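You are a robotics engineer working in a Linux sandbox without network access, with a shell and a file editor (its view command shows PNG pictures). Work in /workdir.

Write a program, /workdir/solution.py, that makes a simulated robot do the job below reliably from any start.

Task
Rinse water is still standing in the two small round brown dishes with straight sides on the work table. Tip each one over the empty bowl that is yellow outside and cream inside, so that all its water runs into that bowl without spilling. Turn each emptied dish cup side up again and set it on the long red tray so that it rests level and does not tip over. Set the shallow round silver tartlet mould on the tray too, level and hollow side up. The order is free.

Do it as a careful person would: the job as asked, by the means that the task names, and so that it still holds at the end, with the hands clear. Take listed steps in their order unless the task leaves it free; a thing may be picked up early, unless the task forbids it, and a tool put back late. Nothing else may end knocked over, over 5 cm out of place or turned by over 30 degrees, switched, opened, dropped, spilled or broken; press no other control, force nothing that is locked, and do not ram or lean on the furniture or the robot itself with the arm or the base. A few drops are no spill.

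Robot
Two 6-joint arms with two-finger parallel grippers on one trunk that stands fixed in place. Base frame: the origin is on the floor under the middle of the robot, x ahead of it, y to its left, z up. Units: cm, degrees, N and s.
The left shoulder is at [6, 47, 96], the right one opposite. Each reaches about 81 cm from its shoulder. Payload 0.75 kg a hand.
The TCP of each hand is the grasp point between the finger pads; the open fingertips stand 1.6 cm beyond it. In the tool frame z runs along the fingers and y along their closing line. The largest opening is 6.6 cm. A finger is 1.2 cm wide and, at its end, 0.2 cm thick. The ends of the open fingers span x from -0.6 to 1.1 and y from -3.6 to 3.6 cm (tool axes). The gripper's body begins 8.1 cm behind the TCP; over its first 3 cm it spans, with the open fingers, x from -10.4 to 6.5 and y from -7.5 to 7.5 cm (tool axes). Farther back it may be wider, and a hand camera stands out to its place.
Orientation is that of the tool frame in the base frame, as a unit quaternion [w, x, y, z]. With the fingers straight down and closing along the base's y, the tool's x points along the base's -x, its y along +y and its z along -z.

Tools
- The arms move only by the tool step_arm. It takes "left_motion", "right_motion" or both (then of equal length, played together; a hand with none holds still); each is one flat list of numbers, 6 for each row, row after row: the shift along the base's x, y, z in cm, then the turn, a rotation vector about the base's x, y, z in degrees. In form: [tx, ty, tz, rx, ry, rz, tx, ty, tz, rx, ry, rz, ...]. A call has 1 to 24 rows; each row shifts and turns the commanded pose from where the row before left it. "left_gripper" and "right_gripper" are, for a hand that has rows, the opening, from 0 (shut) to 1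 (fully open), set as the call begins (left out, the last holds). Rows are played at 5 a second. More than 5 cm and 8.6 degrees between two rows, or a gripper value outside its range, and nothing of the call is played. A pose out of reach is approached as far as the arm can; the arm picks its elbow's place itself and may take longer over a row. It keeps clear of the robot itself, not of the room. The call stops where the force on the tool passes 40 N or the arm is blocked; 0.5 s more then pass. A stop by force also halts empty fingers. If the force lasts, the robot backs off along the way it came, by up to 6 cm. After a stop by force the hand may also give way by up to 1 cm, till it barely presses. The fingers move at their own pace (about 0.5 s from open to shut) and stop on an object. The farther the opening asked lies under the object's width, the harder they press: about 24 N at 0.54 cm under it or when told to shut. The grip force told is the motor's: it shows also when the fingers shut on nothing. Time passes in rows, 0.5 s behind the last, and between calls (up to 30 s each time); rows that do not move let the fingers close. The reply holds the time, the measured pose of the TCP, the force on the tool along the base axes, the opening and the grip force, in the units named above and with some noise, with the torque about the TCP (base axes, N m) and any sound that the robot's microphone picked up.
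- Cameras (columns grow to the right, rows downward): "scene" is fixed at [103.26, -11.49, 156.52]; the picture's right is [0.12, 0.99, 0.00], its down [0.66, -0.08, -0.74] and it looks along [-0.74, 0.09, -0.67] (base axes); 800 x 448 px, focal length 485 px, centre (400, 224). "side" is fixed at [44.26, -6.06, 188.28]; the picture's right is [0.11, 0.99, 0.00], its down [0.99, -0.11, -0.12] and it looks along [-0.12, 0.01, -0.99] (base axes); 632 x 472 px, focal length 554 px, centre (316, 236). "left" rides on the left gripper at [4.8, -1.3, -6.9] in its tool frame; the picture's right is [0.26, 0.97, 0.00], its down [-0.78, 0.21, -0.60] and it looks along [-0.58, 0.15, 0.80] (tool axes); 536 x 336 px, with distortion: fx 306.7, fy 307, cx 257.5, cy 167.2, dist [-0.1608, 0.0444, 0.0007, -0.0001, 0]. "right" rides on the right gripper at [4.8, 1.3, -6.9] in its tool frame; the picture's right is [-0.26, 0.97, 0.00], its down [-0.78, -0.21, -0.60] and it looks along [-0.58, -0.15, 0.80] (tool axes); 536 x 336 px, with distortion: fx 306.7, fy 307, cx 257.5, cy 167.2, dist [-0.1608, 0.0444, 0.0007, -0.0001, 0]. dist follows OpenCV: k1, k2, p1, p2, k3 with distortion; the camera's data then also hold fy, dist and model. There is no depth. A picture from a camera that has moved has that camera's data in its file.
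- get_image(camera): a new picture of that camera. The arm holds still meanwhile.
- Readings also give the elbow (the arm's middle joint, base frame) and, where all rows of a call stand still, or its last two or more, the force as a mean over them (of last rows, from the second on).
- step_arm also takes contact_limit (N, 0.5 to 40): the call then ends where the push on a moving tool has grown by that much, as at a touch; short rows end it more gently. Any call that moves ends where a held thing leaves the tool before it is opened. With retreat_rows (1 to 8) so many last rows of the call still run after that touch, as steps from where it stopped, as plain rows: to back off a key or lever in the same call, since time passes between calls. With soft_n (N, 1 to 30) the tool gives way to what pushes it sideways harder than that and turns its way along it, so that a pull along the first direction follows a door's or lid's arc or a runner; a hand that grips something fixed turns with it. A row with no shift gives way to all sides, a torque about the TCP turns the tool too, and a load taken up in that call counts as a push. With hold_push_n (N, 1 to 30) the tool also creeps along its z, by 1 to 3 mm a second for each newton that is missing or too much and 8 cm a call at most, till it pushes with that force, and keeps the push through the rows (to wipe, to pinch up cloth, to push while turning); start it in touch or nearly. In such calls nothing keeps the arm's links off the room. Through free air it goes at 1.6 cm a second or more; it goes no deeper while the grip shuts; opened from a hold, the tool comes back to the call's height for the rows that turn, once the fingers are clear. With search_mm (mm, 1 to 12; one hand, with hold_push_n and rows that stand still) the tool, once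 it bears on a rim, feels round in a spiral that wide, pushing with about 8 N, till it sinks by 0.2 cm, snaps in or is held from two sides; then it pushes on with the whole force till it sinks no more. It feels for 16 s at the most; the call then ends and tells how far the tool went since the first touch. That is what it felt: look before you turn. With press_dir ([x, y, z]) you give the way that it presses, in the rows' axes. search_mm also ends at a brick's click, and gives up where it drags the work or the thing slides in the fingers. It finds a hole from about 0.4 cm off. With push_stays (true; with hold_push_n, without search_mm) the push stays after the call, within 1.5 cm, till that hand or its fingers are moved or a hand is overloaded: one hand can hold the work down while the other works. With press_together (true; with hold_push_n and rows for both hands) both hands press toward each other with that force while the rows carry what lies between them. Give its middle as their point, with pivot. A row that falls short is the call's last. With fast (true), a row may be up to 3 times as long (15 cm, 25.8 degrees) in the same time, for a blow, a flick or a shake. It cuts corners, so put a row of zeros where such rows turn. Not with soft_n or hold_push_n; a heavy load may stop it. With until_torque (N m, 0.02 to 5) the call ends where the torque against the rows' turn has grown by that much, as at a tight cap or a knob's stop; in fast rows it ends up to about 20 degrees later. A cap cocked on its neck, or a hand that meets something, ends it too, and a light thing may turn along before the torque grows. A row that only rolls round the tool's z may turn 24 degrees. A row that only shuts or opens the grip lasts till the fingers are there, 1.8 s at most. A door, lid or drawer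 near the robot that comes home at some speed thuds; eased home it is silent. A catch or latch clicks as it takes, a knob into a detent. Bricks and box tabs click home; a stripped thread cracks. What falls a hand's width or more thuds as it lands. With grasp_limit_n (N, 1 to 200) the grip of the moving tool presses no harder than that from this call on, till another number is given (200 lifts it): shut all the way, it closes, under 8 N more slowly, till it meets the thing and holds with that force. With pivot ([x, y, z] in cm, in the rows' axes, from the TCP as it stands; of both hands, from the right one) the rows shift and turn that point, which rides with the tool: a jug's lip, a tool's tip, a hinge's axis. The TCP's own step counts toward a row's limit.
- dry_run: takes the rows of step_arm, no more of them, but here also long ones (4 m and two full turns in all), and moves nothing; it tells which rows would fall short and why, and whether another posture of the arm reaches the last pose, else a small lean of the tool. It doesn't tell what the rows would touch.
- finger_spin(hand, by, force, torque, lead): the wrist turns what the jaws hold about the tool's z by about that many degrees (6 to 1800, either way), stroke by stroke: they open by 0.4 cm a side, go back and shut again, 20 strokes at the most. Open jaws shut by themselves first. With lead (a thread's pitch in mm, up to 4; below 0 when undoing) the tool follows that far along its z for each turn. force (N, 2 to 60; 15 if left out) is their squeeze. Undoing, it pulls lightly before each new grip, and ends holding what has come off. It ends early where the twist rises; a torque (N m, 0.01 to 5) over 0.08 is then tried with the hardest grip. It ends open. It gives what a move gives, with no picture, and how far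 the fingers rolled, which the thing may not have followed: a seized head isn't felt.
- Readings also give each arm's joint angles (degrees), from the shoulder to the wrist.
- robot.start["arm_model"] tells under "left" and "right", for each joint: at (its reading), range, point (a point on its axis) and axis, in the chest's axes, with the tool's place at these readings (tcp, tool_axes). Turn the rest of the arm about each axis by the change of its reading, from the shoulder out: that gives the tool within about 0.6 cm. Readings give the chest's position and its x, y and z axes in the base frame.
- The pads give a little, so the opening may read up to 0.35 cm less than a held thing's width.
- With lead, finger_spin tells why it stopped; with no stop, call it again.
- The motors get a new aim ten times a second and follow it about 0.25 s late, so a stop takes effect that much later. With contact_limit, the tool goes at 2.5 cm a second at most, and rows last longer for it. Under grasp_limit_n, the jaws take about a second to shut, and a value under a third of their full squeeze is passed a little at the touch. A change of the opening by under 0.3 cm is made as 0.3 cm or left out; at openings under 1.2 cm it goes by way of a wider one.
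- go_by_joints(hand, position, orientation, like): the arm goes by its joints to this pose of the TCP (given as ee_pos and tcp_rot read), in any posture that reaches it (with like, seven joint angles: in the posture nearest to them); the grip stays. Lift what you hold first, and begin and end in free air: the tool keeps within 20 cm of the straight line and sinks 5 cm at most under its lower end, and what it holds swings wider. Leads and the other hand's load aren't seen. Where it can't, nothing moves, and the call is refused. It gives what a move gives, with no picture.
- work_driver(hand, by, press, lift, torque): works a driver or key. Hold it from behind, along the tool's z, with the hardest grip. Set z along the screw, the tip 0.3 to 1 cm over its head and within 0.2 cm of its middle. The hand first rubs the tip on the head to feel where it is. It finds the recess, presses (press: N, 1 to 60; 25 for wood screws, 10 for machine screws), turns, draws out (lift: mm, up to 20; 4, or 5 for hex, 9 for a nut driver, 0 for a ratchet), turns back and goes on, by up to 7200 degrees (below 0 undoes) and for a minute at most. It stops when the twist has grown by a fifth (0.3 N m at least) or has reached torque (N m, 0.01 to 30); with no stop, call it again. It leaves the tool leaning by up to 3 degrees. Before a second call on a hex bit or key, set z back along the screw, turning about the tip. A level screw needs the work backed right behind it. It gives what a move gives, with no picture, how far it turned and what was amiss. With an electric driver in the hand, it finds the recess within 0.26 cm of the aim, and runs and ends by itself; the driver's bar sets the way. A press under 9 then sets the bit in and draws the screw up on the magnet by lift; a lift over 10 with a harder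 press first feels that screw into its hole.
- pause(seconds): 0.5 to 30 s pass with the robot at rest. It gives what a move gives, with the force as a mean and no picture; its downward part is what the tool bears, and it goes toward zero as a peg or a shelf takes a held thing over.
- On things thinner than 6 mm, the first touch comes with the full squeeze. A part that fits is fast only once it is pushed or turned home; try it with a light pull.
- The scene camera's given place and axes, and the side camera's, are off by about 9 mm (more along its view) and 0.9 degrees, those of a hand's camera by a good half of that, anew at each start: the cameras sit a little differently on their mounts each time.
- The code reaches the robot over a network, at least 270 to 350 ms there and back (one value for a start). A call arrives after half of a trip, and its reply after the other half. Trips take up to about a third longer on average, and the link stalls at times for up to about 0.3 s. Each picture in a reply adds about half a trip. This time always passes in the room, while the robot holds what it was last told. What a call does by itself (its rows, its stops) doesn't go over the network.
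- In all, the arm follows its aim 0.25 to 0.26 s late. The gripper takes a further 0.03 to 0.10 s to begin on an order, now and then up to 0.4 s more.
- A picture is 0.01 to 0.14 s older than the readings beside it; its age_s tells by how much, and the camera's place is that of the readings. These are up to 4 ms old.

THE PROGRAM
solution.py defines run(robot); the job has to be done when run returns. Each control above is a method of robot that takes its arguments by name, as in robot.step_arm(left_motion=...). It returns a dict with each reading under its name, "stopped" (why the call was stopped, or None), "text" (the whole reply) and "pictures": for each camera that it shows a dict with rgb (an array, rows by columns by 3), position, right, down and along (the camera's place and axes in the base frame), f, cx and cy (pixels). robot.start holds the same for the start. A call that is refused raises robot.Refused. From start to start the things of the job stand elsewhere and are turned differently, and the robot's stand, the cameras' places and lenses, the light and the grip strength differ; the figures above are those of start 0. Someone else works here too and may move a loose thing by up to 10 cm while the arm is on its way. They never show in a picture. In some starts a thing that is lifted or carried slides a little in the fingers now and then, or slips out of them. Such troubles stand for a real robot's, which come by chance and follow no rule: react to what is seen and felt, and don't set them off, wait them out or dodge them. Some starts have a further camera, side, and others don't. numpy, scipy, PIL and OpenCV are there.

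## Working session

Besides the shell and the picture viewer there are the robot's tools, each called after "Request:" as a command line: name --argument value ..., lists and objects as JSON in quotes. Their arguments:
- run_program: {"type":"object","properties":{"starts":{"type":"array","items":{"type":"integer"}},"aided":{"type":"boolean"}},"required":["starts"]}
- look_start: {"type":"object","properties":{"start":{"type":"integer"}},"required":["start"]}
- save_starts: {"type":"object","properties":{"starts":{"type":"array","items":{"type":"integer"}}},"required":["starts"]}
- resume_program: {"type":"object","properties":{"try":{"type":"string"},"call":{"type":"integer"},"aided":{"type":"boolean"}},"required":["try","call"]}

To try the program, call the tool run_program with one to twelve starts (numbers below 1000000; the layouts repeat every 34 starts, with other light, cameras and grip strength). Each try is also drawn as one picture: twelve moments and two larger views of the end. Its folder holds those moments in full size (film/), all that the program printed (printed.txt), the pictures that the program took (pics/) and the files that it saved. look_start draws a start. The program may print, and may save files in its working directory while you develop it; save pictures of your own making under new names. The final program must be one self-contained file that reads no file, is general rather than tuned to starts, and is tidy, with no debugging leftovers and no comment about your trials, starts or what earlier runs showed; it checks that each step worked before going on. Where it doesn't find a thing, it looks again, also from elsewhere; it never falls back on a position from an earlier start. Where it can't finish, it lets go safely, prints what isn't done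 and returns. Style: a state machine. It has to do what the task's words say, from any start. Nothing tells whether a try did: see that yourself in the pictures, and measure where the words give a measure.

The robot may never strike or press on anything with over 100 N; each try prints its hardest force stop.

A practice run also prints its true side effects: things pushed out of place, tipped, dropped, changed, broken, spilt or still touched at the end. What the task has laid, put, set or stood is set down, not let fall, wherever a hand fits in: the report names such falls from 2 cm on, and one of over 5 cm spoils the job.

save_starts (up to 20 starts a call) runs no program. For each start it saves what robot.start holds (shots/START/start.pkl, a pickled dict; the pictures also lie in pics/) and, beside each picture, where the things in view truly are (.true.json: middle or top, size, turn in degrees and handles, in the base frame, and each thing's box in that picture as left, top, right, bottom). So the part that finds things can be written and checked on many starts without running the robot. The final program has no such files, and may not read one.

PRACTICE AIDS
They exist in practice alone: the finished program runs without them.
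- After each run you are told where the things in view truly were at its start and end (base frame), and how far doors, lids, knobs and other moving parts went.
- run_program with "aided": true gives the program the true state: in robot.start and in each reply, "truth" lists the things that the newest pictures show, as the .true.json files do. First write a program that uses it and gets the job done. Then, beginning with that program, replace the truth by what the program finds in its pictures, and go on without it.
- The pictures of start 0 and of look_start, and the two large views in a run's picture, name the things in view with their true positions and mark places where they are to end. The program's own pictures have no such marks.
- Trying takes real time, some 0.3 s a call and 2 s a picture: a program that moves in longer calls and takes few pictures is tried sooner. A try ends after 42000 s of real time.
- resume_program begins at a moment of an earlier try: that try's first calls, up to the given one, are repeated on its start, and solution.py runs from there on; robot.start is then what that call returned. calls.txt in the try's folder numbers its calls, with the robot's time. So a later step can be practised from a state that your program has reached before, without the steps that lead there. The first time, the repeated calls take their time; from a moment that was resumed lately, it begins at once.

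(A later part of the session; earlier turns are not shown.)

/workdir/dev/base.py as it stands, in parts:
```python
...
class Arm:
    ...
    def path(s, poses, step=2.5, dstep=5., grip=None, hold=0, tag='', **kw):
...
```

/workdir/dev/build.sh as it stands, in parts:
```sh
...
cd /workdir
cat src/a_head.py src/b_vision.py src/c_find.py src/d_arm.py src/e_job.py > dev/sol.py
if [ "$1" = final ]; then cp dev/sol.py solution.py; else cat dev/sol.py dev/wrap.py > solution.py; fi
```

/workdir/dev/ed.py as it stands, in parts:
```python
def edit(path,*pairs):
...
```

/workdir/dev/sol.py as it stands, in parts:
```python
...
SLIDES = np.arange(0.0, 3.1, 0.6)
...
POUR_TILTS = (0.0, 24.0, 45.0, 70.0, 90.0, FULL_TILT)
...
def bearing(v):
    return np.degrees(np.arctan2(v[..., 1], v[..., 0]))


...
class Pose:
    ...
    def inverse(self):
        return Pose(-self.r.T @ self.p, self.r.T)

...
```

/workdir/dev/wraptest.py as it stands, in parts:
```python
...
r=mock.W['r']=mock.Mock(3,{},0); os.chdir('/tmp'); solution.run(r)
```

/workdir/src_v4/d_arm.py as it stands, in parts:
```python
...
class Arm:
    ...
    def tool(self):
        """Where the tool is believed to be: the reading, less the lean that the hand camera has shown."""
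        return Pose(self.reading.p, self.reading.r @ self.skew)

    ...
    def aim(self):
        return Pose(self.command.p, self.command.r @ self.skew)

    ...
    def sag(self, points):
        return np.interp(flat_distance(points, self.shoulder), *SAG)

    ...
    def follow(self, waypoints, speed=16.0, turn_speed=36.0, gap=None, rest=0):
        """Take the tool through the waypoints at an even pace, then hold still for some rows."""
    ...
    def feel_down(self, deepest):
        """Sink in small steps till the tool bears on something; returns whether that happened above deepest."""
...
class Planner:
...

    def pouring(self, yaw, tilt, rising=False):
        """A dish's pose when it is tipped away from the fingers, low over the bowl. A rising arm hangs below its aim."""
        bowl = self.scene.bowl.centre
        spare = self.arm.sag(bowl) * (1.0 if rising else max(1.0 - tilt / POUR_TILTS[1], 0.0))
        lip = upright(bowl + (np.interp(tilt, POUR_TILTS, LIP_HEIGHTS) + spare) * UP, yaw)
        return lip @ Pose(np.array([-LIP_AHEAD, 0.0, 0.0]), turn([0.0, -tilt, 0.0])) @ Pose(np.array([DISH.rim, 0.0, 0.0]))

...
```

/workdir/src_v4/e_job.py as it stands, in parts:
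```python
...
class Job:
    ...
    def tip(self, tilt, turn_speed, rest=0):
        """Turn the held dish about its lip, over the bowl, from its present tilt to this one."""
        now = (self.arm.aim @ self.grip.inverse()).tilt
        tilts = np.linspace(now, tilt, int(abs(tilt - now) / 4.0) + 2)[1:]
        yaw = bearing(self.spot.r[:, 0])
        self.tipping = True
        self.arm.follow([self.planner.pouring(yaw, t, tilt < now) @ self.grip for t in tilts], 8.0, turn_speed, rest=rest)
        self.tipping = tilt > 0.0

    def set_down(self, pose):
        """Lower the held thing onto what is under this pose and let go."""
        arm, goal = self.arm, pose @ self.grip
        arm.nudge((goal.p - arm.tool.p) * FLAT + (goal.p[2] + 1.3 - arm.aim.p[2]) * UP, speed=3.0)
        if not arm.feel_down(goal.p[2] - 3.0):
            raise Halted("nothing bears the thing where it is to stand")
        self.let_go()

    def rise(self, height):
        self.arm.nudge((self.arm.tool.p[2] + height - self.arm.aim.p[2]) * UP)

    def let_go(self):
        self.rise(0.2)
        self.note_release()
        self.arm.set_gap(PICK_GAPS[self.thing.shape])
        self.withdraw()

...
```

```bash
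cd /workdir && export OMP_NUM_THREADS=1 OPENBLAS_NUM_THREADS=1 && cat > /tmp/e1.py <<'E'
import sys; sys.path.insert(0,'dev')
from ed import edit
edit('src/d_arm.py',
'''    def pouring(self, yaw, tilt, rising=False):
        """A dish's pose when it is tipped away from the fingers, low over the bowl. A rising arm hangs below its aim."""
        bowl = self.scene.bowl.centre
        spare = self.arm.sag(bowl) * (1.0 if rising else max(1.0 - tilt / POUR_TILTS[1], 0.0))
''',
'''    def pouring(self, yaw, tilt, spare=0.0):
        """A dish's pose when it is tipped away from the fingers, low over the bowl, with spare height for the arm's sag."""
        bowl = self.scene.bowl.centre
        spare = max(spare, self.arm.sag(bowl) * (1.0 - tilt / POUR_TILTS[1]), 0.0)
''')
edit('src/e_job.py',
'''        """Turn the held dish about its lip, over the bowl, from its present tilt to this one."""
        now = (self.arm.aim @ self.grip.inverse()).tilt
        tilts = np.linspace(now, tilt, int(abs(tilt - now) / 4.0) + 2)[1:]
        yaw = bearing(self.spot.r[:, 0])
        self.tipping = True
        self.arm.follow([self.planner.pouring(yaw, t, tilt < now) @ self.grip for t in tilts], 8.0, turn_speed, rest=rest)
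''',
'''        """Turn the held dish about its lip, over the bowl, from its present tilt to this one.

        On the way down, the arm's present sag is made up for less and less; on the way back, the most it may sag.
        """
        arm, yaw = self.arm, bearing(self.spot.r[:, 0])
        now, most = (arm.aim @ self.grip.inverse()).tilt, arm.sag(self.scene.bowl.centre)
        first, last = (arm.aim.p[2] - arm.tool.p[2], 0.0) if tilt > now else (most, most)
        stages = np.linspace((now, first), (tilt, last), int(abs(tilt - now) / 4.0) + 2)[1:]
        self.tipping = True
        arm.follow([self.planner.pouring(yaw, *stage) @ self.grip for stage in stages], 8.0, turn_speed, rest=rest)
''',
'''        if not arm.feel_down(goal.p[2] - 3.0):''','''        if not arm.feel_down(goal.p[2] - 3.0 - SLIDES[self.slid]):''',
'''        self.rise(0.2)
''','''        self.rise(0.4)
''')
E
python /tmp/e1.py && sh dev/build.sh && python dev/wraptest.py | tail -2 && timeout 550 python dev/mock.py "{'slip':1,'stop':1,'move':1,'slide':1}" 'range(0,10)' 2>&1 | tail -30; cat dev/mock.py | head -150
```

```text
[0s #-1] (side camera hidden)
[202s #121] Done: both dishes are emptied and on the tray with the mould.
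0 OK t 272 calls 176 pics 75 least -0.5 cpu 2 ['MOVE bowl', 'SLIP', 'let dish fall 4.0', 'SLIDE'] lift: the held thing left the tool | lift: the dish has slid to the fingertips
1 OK t 257 calls 163 pics 68 least -0.6 cpu 2 ['MOVE bowl', 'SLIDE'] over_bowl: the dish has slid to the fingertips
2 OK t 307 calls 196 pics 84 least -0.5 cpu 3 ['SLIDE', 'STOPh', 'SLIP'] over_bowl: the dish has slid to the fingertips | grasp: force | lift: the held thing left the tool
3 FAIL t 366 calls 249 pics 119 least -0.6 cpu 2 ['STOP', 'MOVE bowl', 'SLIDE', 'SLIP', 'let dish fall 7.0'] lift: the dish has slid to the fingertips | pour: the held thing left the tool | Not done: the dish was not found; a dish is not emptied
4 FAIL t 384 calls 255 pics 121 least -0.5 cpu 2 ['MOVE dish', 'SLIDE', 'STOP', 'SLIP', 'let dish fall 6.6'] over_bowl: the dish has slid to the fingertips | sight_bowl: force | pour: the held thing left the tool | Not done: the dish was not found; a dish is not emptied
5 FAIL t 326 calls 222 pics 109 least -1.1 cpu 2 ['MOVE dish', 'SLIDE', 'SLIP', 'let dish fall 5.7', 'STOP'] pour: the held thing left the tool | Not done: the dish was not found; a dish is not emptied
6 OK t 244 calls 156 pics 63 least -0.6 cpu 2 ['SLIDE', 'STOPh'] pour: force
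7 FAIL t 313 calls 214 pics 105 least -1.8 cpu 2 ['SLIP', 'let dish fall 5.6', 'STOP', 'SLIDE'] pour: the held thing left the tool | search: force | Not done: the dish was not found; a dish is not emptied
8 FAIL t 326 calls 221 pics 108 least -0.6 cpu 2 ['SLIDE', 'SLIP', 'let dish fall 6.5'] pour: the held thing left the tool | Not done: the dish was not found; a dish is not emptied
9 OK t 220 calls 146 pics 65 least -1.9 cpu 2 ['STOP', 'SLIDE'] line_up: force
"""Logic test: ideal kinematics, vision replaced by truth, troubles injected."""
import sys, json, pickle, time, io, contextlib
sys.path.insert(0,'dev')
import numpy as np
import sol
from sol import *
class Refused(Exception): pass
class Obj:
    def __init__(s,shape,p): s.shape=shape; s.pose=Pose(np.array(p,float)); s.wet=shape is DISH; s.held=None
class Mock:
    Refused=Refused
    def __init__(s,i,trouble,seed):
        s.start=pickle.load(open(f'shots/{i}/start.pkl','rb')); s.rng=np.random.default_rng(seed)
        T=json.load(open(f'shots/{i}/pics/000_scene.true.json'))['things']; s.objs=[]
        for t in T:
            sh={'ramekin':DISH,'tartlet mould':MOULD,'yellow prep bowl':BOWL}.get(t['name'])
            if sh: s.objs.append(Obj(sh,[*t['centre'][:2],80+sh.height]))
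            if t['name']=='serving tray': s.tray=upright(np.array([*t['centre'][:2],80.]),90.)
        s.cmd={};s.act={};s.gap={};s.F={}
        for a in('left','right'):
            w,x,y,z=s.start[a+'_tcp_rot']; s.cmd[a]=s.act[a]=Pose(np.array(s.start[a+'_ee_pos']),Rotation.from_quat([x,y,z,w]).as_matrix()); s.gap[a]=6.6; s.F[a]=0.
        s.t=0; s.calls=0; s.trouble=dict(trouble); s.events=[]; s.least=9; s.high=0; s.pics=0
    def floor(s,p): return 80.4 if beyond_tray(s.tray,p)<0 else 80.
    def reply(s,stopped=None):
        s.calls+=1; s.t+=0.4
        o=dict(stopped=stopped,text='',t=s.t)
        for a in s.cmd:
            x,y,z,w=Rotation.from_matrix(s.act[a].r).as_quat()
            o.update({a+'_ee_pos':s.act[a].p.tolist(),a+'_tcp_rot':[w,x,y,z],a+'_finger_gap':s.gap[a],a+'_wrist_force':[0,0,s.F[a]]})
        return o
    def drop(s,o):
        low=o.pose.apply(hull_points(o.shape))[:,2].min()-s.floor(o.pose.p); s.events.append(f'let {o.shape.name} fall {low:.1f}') if low>1.2 else 0
        o.held=None; o.pose=Pose(o.pose.p*FLAT+(s.floor(o.pose.p)+o.shape.height)*UP)
    def step_arm(s,**k):
        a='left' if 'left_motion' in k else 'right'; rows=np.reshape(k[a+'_motion'],(-1,6))
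        assert 1<=len(rows)<=24 and np.linalg.norm(rows[:,:3],axis=1).max()<5 and np.linalg.norm(rows[:,3:],axis=1).max()<8.6, rows
        held=next((o for o in s.objs if o.held and o.held[0]==a),None)
        g=k.get(a+'_gripper')
        if g is not None:
            assert 0<=g<=1
            s.gap[a]=g*6.6
            if held and g>0.1: s.drop(held); held=None
            if g==0 and not held:
                pad=s.act[a].apply(PAD)
                for o in s.objs:
                    if o.shape is not BOWL and abs(flat_distance(pad,o.pose.p)-o.shape.rim)<1.2 and pad[2]<o.pose.p[2]+1.2: o.held=(a,s.act[a].inverse()@o.pose); held=o
            if held: s.gap[a]=0.4
        for r in rows:
            s.t+=.2; c=s.cmd[a]=Pose(s.cmd[a].p+r[:3],turn(r[3:])@s.cmd[a].r)
            tips=c.apply(hand_points(s.gap[a])); pen=80-tips[:,2].min()
            if held: pen=max(pen,s.floor((c@held.held[1]).p)-(c@held.held[1]).apply(hull_points(held.shape))[:,2].min())
            pen=max(pen,0); s.act[a]=c.shifted(pen*UP); s.F[a]=25*pen
            pts=hand_points(s.gap[a])
            if held:
                held.pose=s.act[a]@held.held[1]; pts=np.vstack([pts,held.held[1].apply(hull_points(held.shape))])
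                if held.wet and held.pose.tilt>25:
                    lip=held.pose.apply(DISH.rim*circle(36)); lip=lip[lip[:,2].argmin()]; b=next(o for o in s.objs if o.shape is BOWL)
                    if flat_distance(lip,b.pose.p)>4 and 'spill' not in s.events: s.events.append('spill')
                    if held.pose.tilt>95: held.wet=False
            oth=[Thing(o.shape,o.pose.p) for o in s.objs if o is not held and (held or flat_distance(o.pose.p,c.p)>10 or o.shape is BOWL)]
            cl=float(clearance(s.act[a],pts,oth,s.tray)); s.least=min(s.least,cl)
            if held and s.trouble.get('slip') and s.rng.random()<0.004:
                s.trouble['slip']-=1; s.events.append('SLIP'); s.drop(held); s.gap[a]=0; s.cmd[a]=s.act[a]; return s.reply('the held thing left the tool')
            if held and held.shape is DISH and s.trouble.get('slide') and s.rng.random()<0.03:
                s.trouble['slide']-=1; s.events.append('SLIDE'); held.held=(a,held.held[1]@Pose(-1.9*UP))
            if s.trouble.get('stop') and s.rng.random()<0.002:
                s.trouble['stop']-=1; s.events.append('STOP'+('h' if held else '')); s.cmd[a]=s.act[a]; return s.reply('force')
            if s.trouble.get('move') and s.rng.random()<0.003:
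                o=s.objs[s.rng.integers(4)]
                for _ in range(50):
                    p=o.pose.p+heading(s.rng.uniform(0,360))*s.rng.uniform(4,10)
                    if not o.held and beyond_tray(s.tray,o.pose.p)>0 and p[0]>30 and beyond_tray(s.tray,p)>o.shape.rim+1 and all(flat_distance(p,q.pose.p)>o.shape.rim+q.shape.rim+1 for q in s.objs if q is not o) and all(flat_distance(o.pose.p,t.p)>14 for t in s.act.values()):
                        o.pose=Pose(p); s.trouble['move']-=1; s.events.append('MOVE '+o.shape.name); break
        s.t+=.5
        return s.reply()
    def go_by_joints(s,hand,position,orientation,like=None):
        w,x,y,z=orientation; s.cmd[hand]=s.act[hand]=Pose(np.array(position),Rotation.from_quat([x,y,z,w]).as_matrix()); return s.reply()
    def get_image(s,camera):
        s.pics+=1; o=s.reply(); p=dict(s.start['pictures'][camera])
        if camera in s.act:
            w,x,y,z=s.start[camera+'_tcp_rot']; T=s.act[camera]@Pose(np.array(s.start[camera+'_ee_pos']),Rotation.from_quat([x,y,z,w]).as_matrix()).inverse()
            p['position']=T.apply(np.array(p['position']))
            for n in('right','down','along'): p[n]=T.r@p[n]
        o['pictures']={camera:p}; return o
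W={}
def near(shape,pose): return min((o for o in W['r'].objs if o.shape is shape),key=lambda o:np.linalg.norm(o.pose.p-pose.p))
sol.find_vessels=lambda view,shapes=(BOWL,MOULD,DISH),close=False:[Sighting(o.shape,o.pose,2.2) for o in W['r'].objs if o.shape in shapes and not o.held and view.sees(o.pose.p[None])[0]]
sol.fit_pose=lambda view,shape,pose,*a:fs(view,shape,pose)
sol.find_tray=lambda view,known=None:W['r'].tray
sol.mount_error=lambda *a:(np.zeros(3),0.9)
sol.holds_water=lambda view,pose:near(DISH,pose).wet
def fs(view,shape,pose,*a):
    o=near(shape,pose); return (o.pose,2.2) if np.linalg.norm(o.pose.p-pose.p)<2 else (pose,0.5)
sol.fit_standing=fs
def sm(view,shape,pose,pad):
    o=near(shape,pose); return np.array([2.0 if np.linalg.norm(o.pose.p-pose.p+s*pose.axis)<0.5 else 0.6 for s in SLIDES])
sol.slide_matches=sm
if __name__=='__main__':
    trouble=eval(sys.argv[1])
    for i in eval(sys.argv[2]):
        r=W['r']=Mock(i%34,trouble,i); t0=time.time(); buf=io.StringIO()
        with contextlib.redirect_stdout(buf): sol.run(r)
        ok=all(beyond_tray(r.tray,o.pose.p)<-o.shape.rim and not o.wet and not o.held for o in r.objs if o.shape is not BOWL)
        print(i,'OK' if ok else 'FAIL',f't {r.t:.0f} calls {r.calls} pics {r.pics} least {r.least:.1f} cpu {time.time()-t0:.0f}',r.events,buf.getvalue().replace('Done: both dishes are emptied and on the tray with the mould.','').strip().replace('\n',' | ')[:400],flush=True)
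```

Request:
run_program --starts '[306,307,308,309,310,311,315,335,336,337,338,339]' --aided true

```text
start 306: the program ran to its end; ended at 238 s after 138 calls; force stops 0; side effects: none; picture: runs/013_start306/film.png
truly, at the start (base frame, cm): ramekin middle [36.7, 16.4, 82.1], turned 91.0 degrees; yellow prep bowl middle [36.0, 0.0, 83.1], turned 90.0 degrees; serving tray middle [54.0, 3.5, 81.4], turned 180.0 degrees; ramekin middle [43.9, -30.7, 82.1], turned -96.0 degrees; tartlet mould middle [36.9, 31.3, 81.0], turned -76.0 degrees
truly, at the end (base frame, cm): ramekin middle [54.1, 8.7, 82.5], turned 78.0 degrees; yellow prep bowl middle [36.0, 0.0, 83.1], turned 90.0 degrees; serving tray middle [53.8, 3.7, 81.4], turned -180.0 degrees; ramekin middle [53.8, -10.1, 82.5], turned -61.0 degrees; tartlet mould middle [53.0, 20.5, 81.4], turned -48.0 degrees
truly, parts that move: pepper mill crank turns from 0 (shut) to 360 (open) degrees: -0 at the start, -0 to -0 on the way, -0 at the end; cherry stoner plunger slides from 0 (shut) to 34 (open) mm: -0 at the start, -0 to -0 on the way, -0 at the end; dial turns from 0 (shut) to 355 (open) degrees: 0 at the start, 0 to 0 on the way, 0 at the end; nutcracker lever turns from 0 (shut) to 75 (open) degrees: -0 at the start, -0 to -0 on the way, -0 at the end
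[235s #137] Done: both dishes are emptied and on the tray with the mould.

start 307: the program ran to its end; ended at 234 s after 138 calls; force stops 0; side effects: none; picture: runs/013_start307/film.png
truly, at the start (base frame, cm): ramekin middle [34.0, 11.0, 82.1], turned -97.0 degrees; yellow prep bowl middle [36.3, -2.2, 83.1], turned 89.0 degrees; serving tray middle [54.0, -1.5, 81.4], turned 180.0 degrees; ramekin middle [33.9, -23.1, 82.1], turned 108.0 degrees; tartlet mould middle [42.3, 41.3, 81.0], turned 109.0 degrees
truly, at the end (base frame, cm): ramekin middle [53.7, -8.2, 82.5], turned -120.0 degrees; yellow prep bowl middle [36.3, -2.2, 83.1], turned 89.0 degrees; serving tray middle [53.9, -1.4, 81.4], turned -180.0 degrees; ramekin middle [54.2, -19.4, 82.5], turned 126.0 degrees; tartlet mould middle [52.7, 17.1, 81.4], turned 123.0 degrees
truly, parts that move: pepper mill crank turns from 0 (shut) to 360 (open) degrees: -0 at the start, -0 to -0 on the way, -0 at the end; cherry stoner plunger slides from 0 (shut) to 34 (open) mm: -0 at the start, -0 to -0 on the way, -0 at the end; dial turns from 0 (shut) to 355 (open) degrees: 0 at the start, 0 to 0 on the way, 0 at the end; nutcracker lever turns from 0 (shut) to 75 (open) degrees: -0 at the start, -0 to -0 on the way, -0 at the end
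[231s #137] Done: both dishes are emptied and on the tray with the mould.

start 308: the program ran to its end; ended at 239 s after 131 calls; force stops 0; side effects: none; picture: runs/013_start308/film.png
truly, at the start (base frame, cm): ramekin middle [37.1, 13.7, 82.1], turned -57.0 degrees; yellow prep bowl middle [35.4, -7.4, 83.1], turned -95.0 degrees; serving tray middle [54.0, -1.5, 81.4], turned -180.0 degrees; ramekin middle [33.7, -33.3, 82.1], turned -179.0 degrees; tartlet mould middle [36.4, 36.7, 81.0], turned -139.0 degrees
truly, at the end (base frame, cm): ramekin middle [52.3, -8.3, 82.5], turned -89.0 degrees; yellow prep bowl middle [35.4, -7.4, 83.1], turned -95.0 degrees; serving tray middle [53.7, -1.0, 81.4], turned -179.0 degrees; ramekin middle [52.6, -17.9, 82.5], turned 154.0 degrees; tartlet mould middle [52.5, 11.2, 81.4], turned -144.0 degrees
truly, parts that move: pepper mill crank turns from 0 (shut) to 360 (open) degrees: -0 at the start, -0 to -0 on the way, -0 at the end; cherry stoner plunger slides from 0 (shut) to 34 (open) mm: -0 at the start, -0 to -0 on the way, -0 at the end; dial turns from 0 (shut) to 355 (open) degrees: 0 at the start, 0 to 0 on the way, 0 at the end; nutcracker lever turns from 0 (shut) to 75 (open) degrees: -0 at the start, -0 to -0 on the way, -0 at the end
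[0s #-1] (side camera hidden)
[237s #130] Done: both dishes are emptied and on the tray with the mould.

start 309: the program ran to its end; ended at 317 s after 169 calls; force stops 0; side effects: spilled 3 ml or g; something was spilt; picture: runs/013_start309/film.png
truly, at the start (base frame, cm): ramekin middle [36.0, 16.2, 82.1], turned 102.0 degrees; yellow prep bowl middle [35.5, -6.8, 83.1], turned -97.0 degrees; serving tray middle [54.0, 3.5, 81.4], turned 180.0 degrees; ramekin middle [35.0, -23.7, 82.1], turned 29.0 degrees; tartlet mould middle [39.4, 43.1, 81.0], turned -98.0 degrees
truly, at the end (base frame, cm): ramekin middle [53.6, 9.3, 82.5], turned 79.0 degrees; yellow prep bowl middle [35.5, -6.8, 83.1], turned -97.0 degrees; serving tray middle [53.7, 3.8, 81.4], turned -180.0 degrees; ramekin middle [53.0, -7.7, 82.5], turned -52.0 degrees; tartlet mould middle [53.9, 21.7, 81.4], turned -67.0 degrees
truly, parts that move: pepper mill crank turns from 0 (shut) to 360 (open) degrees: -0 at the start, -0 to -0 on the way, -0 at the end; cherry stoner plunger slides from 0 (shut) to 34 (open) mm: -0 at the start, -0 to -0 on the way, -0 at the end; dial turns from 0 (shut) to 355 (open) degrees: 0 at the start, 0 to 0 on the way, 0 at the end; nutcracker lever turns from 0 (shut) to 75 (open) degrees: -0 at the start, -0 to -0 on the way, -0 at the end
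[180s #101] over_bowl: stopped in row 5 (right hand): the held thing left the tool; the commanded pose is now the measured
[204s #112] approach: the dish is not where it was seen
[313s #168] Done: both dishes are emptied and on the tray with the mould.

start 310: the program ran to its end; ended at 238 s after 130 calls; force stops 0; side effects: none; picture: runs/013_start310/film.png
truly, at the start (base frame, cm): ramekin middle [39.1, 17.3, 82.1], turned -59.0 degrees; yellow prep bowl middle [40.4, -4.0, 83.1], turned 91.0 degrees; serving tray middle [59.0, 3.5, 81.4], turned -180.0 degrees; ramekin middle [38.8, -31.5, 82.1], turned -11.0 degrees; tartlet mould middle [41.1, 43.9, 81.0], turned 5.0 degrees
truly, at the end (base frame, cm): ramekin middle [57.8, 10.3, 82.5], turned -96.0 degrees; yellow prep bowl middle [40.4, -4.0, 83.1], turned 91.0 degrees; serving tray middle [59.0, 3.5, 81.4], turned -180.0 degrees; ramekin middle [58.5, -14.7, 82.5], turned 23.0 degrees; tartlet mould middle [56.2, 22.4, 81.4], turned 2.0 degrees
truly, parts that move: pepper mill crank turns from 0 (shut) to 360 (open) degrees: -0 at the start, -0 to -0 on the way, -0 at the end; cherry stoner plunger slides from 0 (shut) to 34 (open) mm: -0 at the start, -0 to -0 on the way, -0 at the end; dial turns from 0 (shut) to 355 (open) degrees: 0 at the start, 0 to 0 on the way, 0 at the end; nutcracker lever turns from 0 (shut) to 75 (open) degrees: -0 at the start, -0 to -0 on the way, -0 at the end
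[0s #-1] (side camera hidden)
[236s #129] Done: both dishes are emptied and on the tray with the mould.

start 311: the program ran to its end; ended at 238 s after 141 calls; force stops 0; side effects: none; picture: runs/013_start311/film.png
truly, at the start (base frame, cm): ramekin middle [35.1, 23.5, 82.1], turned -53.0 degrees; yellow prep bowl middle [35.8, 3.3, 83.1], turned 93.0 degrees; serving tray middle [54.0, 3.5, 81.4], turned 180.0 degrees; ramekin middle [35.2, -25.9, 82.1], turned 115.0 degrees; tartlet mould middle [41.8, 45.5, 81.0], turned 175.0 degrees; cherry stoner plunger middle [71.0, 26.0, 96.8], slid to -0.0 (shut 0.0, open 3.4)
truly, at the end (base frame, cm): ramekin middle [53.6, 9.0, 82.5], turned -90.0 degrees; yellow prep bowl middle [35.8, 3.3, 83.1], turned 93.0 degrees; serving tray middle [53.9, 3.6, 81.4], turned -180.0 degrees; ramekin middle [54.0, -4.3, 82.5], turned 155.0 degrees; tartlet mould middle [53.6, 22.0, 81.4], turned -175.0 degrees
truly, parts that move: cherry stoner plunger slides from 0 (shut) to 34 (open) mm: -0 at the start, -0 to -0 on the way, -0 at the end; pepper mill crank turns from 0 (shut) to 360 (open) degrees: -0 at the start, -0 to -0 on the way, -0 at the end; dial turns from 0 (shut) to 355 (open) degrees: 0 at the start, 0 to 0 on the way, 0 at the end; nutcracker lever turns from 0 (shut) to 75 (open) degrees: -0 at the start, -0 to -0 on the way, -0 at the end
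[235s #140] Done: both dishes are emptied and on the tray with the mould.

start 315: the program ran to its end; ended at 237 s after 126 calls; force stops 0; side effects: none; picture: runs/013_start315/film.png
truly, at the start (base frame, cm): ramekin middle [34.6, 28.9, 82.1], turned -107.0 degrees; yellow prep bowl middle [36.0, -5.0, 83.1], turned 90.0 degrees; serving tray middle [54.0, -1.5, 81.4], turned -180.0 degrees; ramekin middle [36.5, -26.6, 82.1], turned 32.0 degrees; tartlet mould middle [50.5, 35.5, 81.0], turned 171.0 degrees; cherry stoner plunger middle [71.0, 21.0, 96.8], slid to -0.0 (shut 0.0, open 3.4)
truly, at the end (base frame, cm): ramekin middle [53.4, 2.6, 82.5], turned -153.0 degrees; yellow prep bowl middle [36.0, -5.0, 83.1], turned 90.0 degrees; serving tray middle [54.0, -1.5, 81.4], turned -180.0 degrees; ramekin middle [54.6, -10.0, 82.5], turned 69.0 degrees; tartlet mould middle [52.6, 14.3, 81.4], turned 178.0 degrees
truly, parts that move: cherry stoner plunger slides from 0 (shut) to 34 (open) mm: -0 at the start, -0 to -0 on the way, -0 at the end; pepper mill crank turns from 0 (shut) to 360 (open) degrees: -0 at the start, -0 to -0 on the way, -0 at the end; dial turns from 0 (shut) to 355 (open) degrees: 0 at the start, 0 to 0 on the way, 0 at the end; salad spinner basket turns from 0 (shut) to 360 (open) degrees: -0 at the start, -0 to -0 on the way, -0 at the end; nutcracker lever turns from 0 (shut) to 75 (open) degrees: -0 at the start, -0 to -0 on the way, -0 at the end
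[0s #-1] (side camera hidden)
[235s #125] Done: both dishes are emptied and on the tray with the mould.

start 335: the program ran to its end; ended at 280 s after 165 calls; force stops 0; side effects: none; picture: runs/013_start335/film.png
truly, at the start (base frame, cm): ramekin middle [33.9, 19.0, 82.1], turned -173.0 degrees; yellow prep bowl middle [35.0, -1.7, 83.1], turned 179.0 degrees; serving tray middle [54.0, -1.5, 81.4], turned 180.0 degrees; ramekin middle [38.3, -32.6, 82.1], turned 1.0 degrees; tartlet mould middle [48.9, 34.8, 81.0], turned -2.0 degrees; cherry stoner plunger middle [71.0, 21.0, 96.8], slid to -0.0 (shut 0.0, open 3.4); pepper mill crank middle [65.0, 41.6, 95.5], turned to -0.0 degrees (shut 0.0, open 360.0)
truly, at the end (base frame, cm): ramekin middle [52.1, 4.4, 82.5], turned 132.0 degrees; yellow prep bowl middle [35.0, -1.7, 83.1], turned 180.0 degrees; serving tray middle [53.8, -1.3, 81.4], turned -180.0 degrees; ramekin middle [53.6, -9.4, 82.5], turned 47.0 degrees; tartlet mould middle [53.1, 16.7, 81.4], turned -50.0 degrees
truly, parts that move: cherry stoner plunger slides from 0 (shut) to 34 (open) mm: -0 at the start, -0 to -0 on the way, -0 at the end; pepper mill crank turns from 0 (shut) to 360 (open) degrees: -0 at the start, -0 to -0 on the way, -0 at the end; dial turns from 0 (shut) to 355 (open) degrees: 0 at the start, 0 to 0 on the way, 0 at the end; nutcracker lever turns from 0 (shut) to 75 (open) degrees: -0 at the start, -0 to -0 on the way, -0 at the end
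[84s #55] lift: the dish has slid to the fingertips
[277s #164] Done: both dishes are emptied and on the tray with the mould.

start 336: the program ran to its end; ended at 246 s after 132 calls; force stops 0; side effects: none; picture: runs/013_start336/film.png
truly, at the start (base frame, cm): ramekin middle [35.5, 24.0, 82.1], turned 13.0 degrees; yellow prep bowl middle [36.0, 0.0, 83.1], turned 90.0 degrees; serving tray middle [54.0, 3.5, 81.4], turned 180.0 degrees; ramekin middle [42.4, -31.5, 82.1], turned -101.0 degrees; tartlet mould middle [45.8, 45.9, 81.0], turned -25.0 degrees; cherry stoner plunger middle [71.0, 26.0, 96.8], slid to -0.0 (shut 0.0, open 3.4)
truly, at the end (base frame, cm): ramekin middle [53.5, 8.8, 82.5], turned -27.0 degrees; yellow prep bowl middle [36.0, 0.0, 83.1], turned 90.0 degrees; serving tray middle [54.0, 3.5, 81.4], turned -180.0 degrees; ramekin middle [53.4, -9.6, 82.5], turned -60.0 degrees; tartlet mould middle [53.8, 22.0, 81.4], turned -56.0 degrees
truly, parts that move: cherry stoner plunger slides from 0 (shut) to 34 (open) mm: -0 at the start, -0 to -0 on the way, -0 at the end; pepper mill crank turns from 0 (shut) to 360 (open) degrees: -0 at the start, -0 to -0 on the way, -0 at the end; dial turns from 0 (shut) to 355 (open) degrees: 0 at the start, 0 to 0 on the way, 0 at the end; nutcracker lever turns from 0 (shut) to 75 (open) degrees: -0 at the start, -0 to -0 on the way, -0 at the end
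[0s #-1] (side camera hidden)
[17s #8] line_up: the mould has left its place
[244s #131] Done: both dishes are emptied and on the tray with the mould.

start 337: the program ran to its end; ended at 267 s after 149 calls; force stops 0; side effects: none; picture: runs/013_start337/film.png
truly, at the start (base frame, cm): ramekin middle [42.0, 18.1, 82.1], turned 63.0 degrees; yellow prep bowl middle [41.0, 0.0, 83.1], turned 90.0 degrees; serving tray middle [59.0, 3.5, 81.4], turned -180.0 degrees; ramekin middle [42.4, -32.3, 82.1], turned 94.0 degrees; tartlet mould middle [54.5, 44.4, 81.0], turned 171.0 degrees
truly, at the end (base frame, cm): ramekin middle [59.7, 9.3, 82.5], turned 29.0 degrees; yellow prep bowl middle [41.0, 0.0, 83.1], turned 90.0 degrees; serving tray middle [59.0, 3.6, 81.4], turned -180.0 degrees; ramekin middle [59.0, -11.3, 82.5], turned 147.0 degrees; tartlet mould middle [58.9, 20.4, 81.4], turned -180.0 degrees
truly, parts that move: pepper mill crank turns from 0 (shut) to 360 (open) degrees: -0 at the start, -0 to -0 on the way, -0 at the end; cherry stoner plunger slides from 0 (shut) to 34 (open) mm: -0 at the start, -0 to -0 on the way, -0 at the end; salad spinner basket turns from 0 (shut) to 360 (open) degrees: -0 at the start, -0 to -0 on the way, -0 at the end; dial turns from 0 (shut) to 355 (open) degrees: 0 at the start, 0 to 0 on the way, 0 at the end; nutcracker lever turns from 0 (shut) to 75 (open) degrees: -0 at the start, -0 to -0 on the way, -0 at the end
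[264s #148] Done: both dishes are emptied and on the tray with the mould.

start 338: the program ran to its end; ended at 247 s after 145 calls; force stops 0; side effects: none; picture: runs/013_start338/film.png
truly, at the start (base frame, cm): ramekin middle [38.4, 13.4, 82.1], turned 79.0 degrees; yellow prep bowl middle [36.0, -5.0, 83.1], turned 90.0 degrees; serving tray middle [54.0, -1.5, 81.4], turned 180.0 degrees; ramekin middle [33.7, -23.0, 82.1], turned 99.0 degrees; tartlet mould middle [35.0, 34.0, 81.0], turned 32.0 degrees; cherry stoner plunger middle [71.0, 21.0, 96.8], slid to -0.0 (shut 0.0, open 3.4); pepper mill crank middle [65.0, 41.6, 95.5], turned to -0.0 degrees (shut 0.0, open 360.0)
truly, at the end (base frame, cm): ramekin middle [53.6, -8.8, 82.5], turned 54.0 degrees; yellow prep bowl middle [36.0, -5.0, 83.1], turned 90.0 degrees; serving tray middle [54.1, -1.4, 81.4], turned -180.0 degrees; ramekin middle [54.2, -20.0, 82.5], turned 108.0 degrees; tartlet mould middle [54.3, 15.0, 81.4], turned 63.0 degrees
truly, parts that move: cherry stoner plunger slides from 0 (shut) to 34 (open) mm: -0 at the start, -0 to -0 on the way, -0 at the end; pepper mill crank turns from 0 (shut) to 360 (open) degrees: -0 at the start, -0 to -0 on the way, -0 at the end; dial turns from 0 (shut) to 355 (open) degrees: 0 at the start, 0 to 0 on the way, 0 at the end; nutcracker lever turns from 0 (shut) to 75 (open) degrees: -0 at the start, -0 to -0 on the way, -0 at the end
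[244s #144] Done: both dishes are emptied and on the tray with the mould.

start 339: the program ran to its end; ended at 240 s after 130 calls; force stops 0; side effects: none; picture: runs/013_start339/film.png
truly, at the start (base frame, cm): ramekin middle [41.9, 17.1, 82.1], turned -77.0 degrees; yellow prep bowl middle [41.0, 0.0, 83.1], turned 90.0 degrees; serving tray middle [59.0, 3.5, 81.4], turned 180.0 degrees; ramekin middle [43.5, -19.5, 82.1], turned 179.0 degrees; tartlet mould middle [42.2, 30.5, 81.0], turned 180.0 degrees
truly, at the end (base frame, cm): ramekin middle [59.3, 9.3, 82.5], turned -115.0 degrees; yellow prep bowl middle [41.0, 0.0, 83.1], turned 90.0 degrees; serving tray middle [59.0, 3.5, 81.4], turned -180.0 degrees; ramekin middle [59.5, -11.3, 82.5], turned 150.0 degrees; tartlet mould middle [57.8, 21.4, 81.4], turned 120.0 degrees
truly, parts that move: pepper mill crank turns from 0 (shut) to 360 (open) degrees: -0 at the start, -0 to -0 on the way, -0 at the end; cherry stoner plunger slides from 0 (shut) to 34 (open) mm: -0 at the start, -0 to -0 on the way, -0 at the end; dial turns from 0 (shut) to 355 (open) degrees: 0 at the start, 0 to 0 on the way, 0 at the end; nutcracker lever turns from 0 (shut) to 75 (open) degrees: -0 at the start, -0 to -0 on the way, -0 at the end
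[0s #-1] (side camera hidden)
[16s #8] line_up: the mould has left its place
[238s #129] Done: both dishes are emptied and on the tray with the mould.
```

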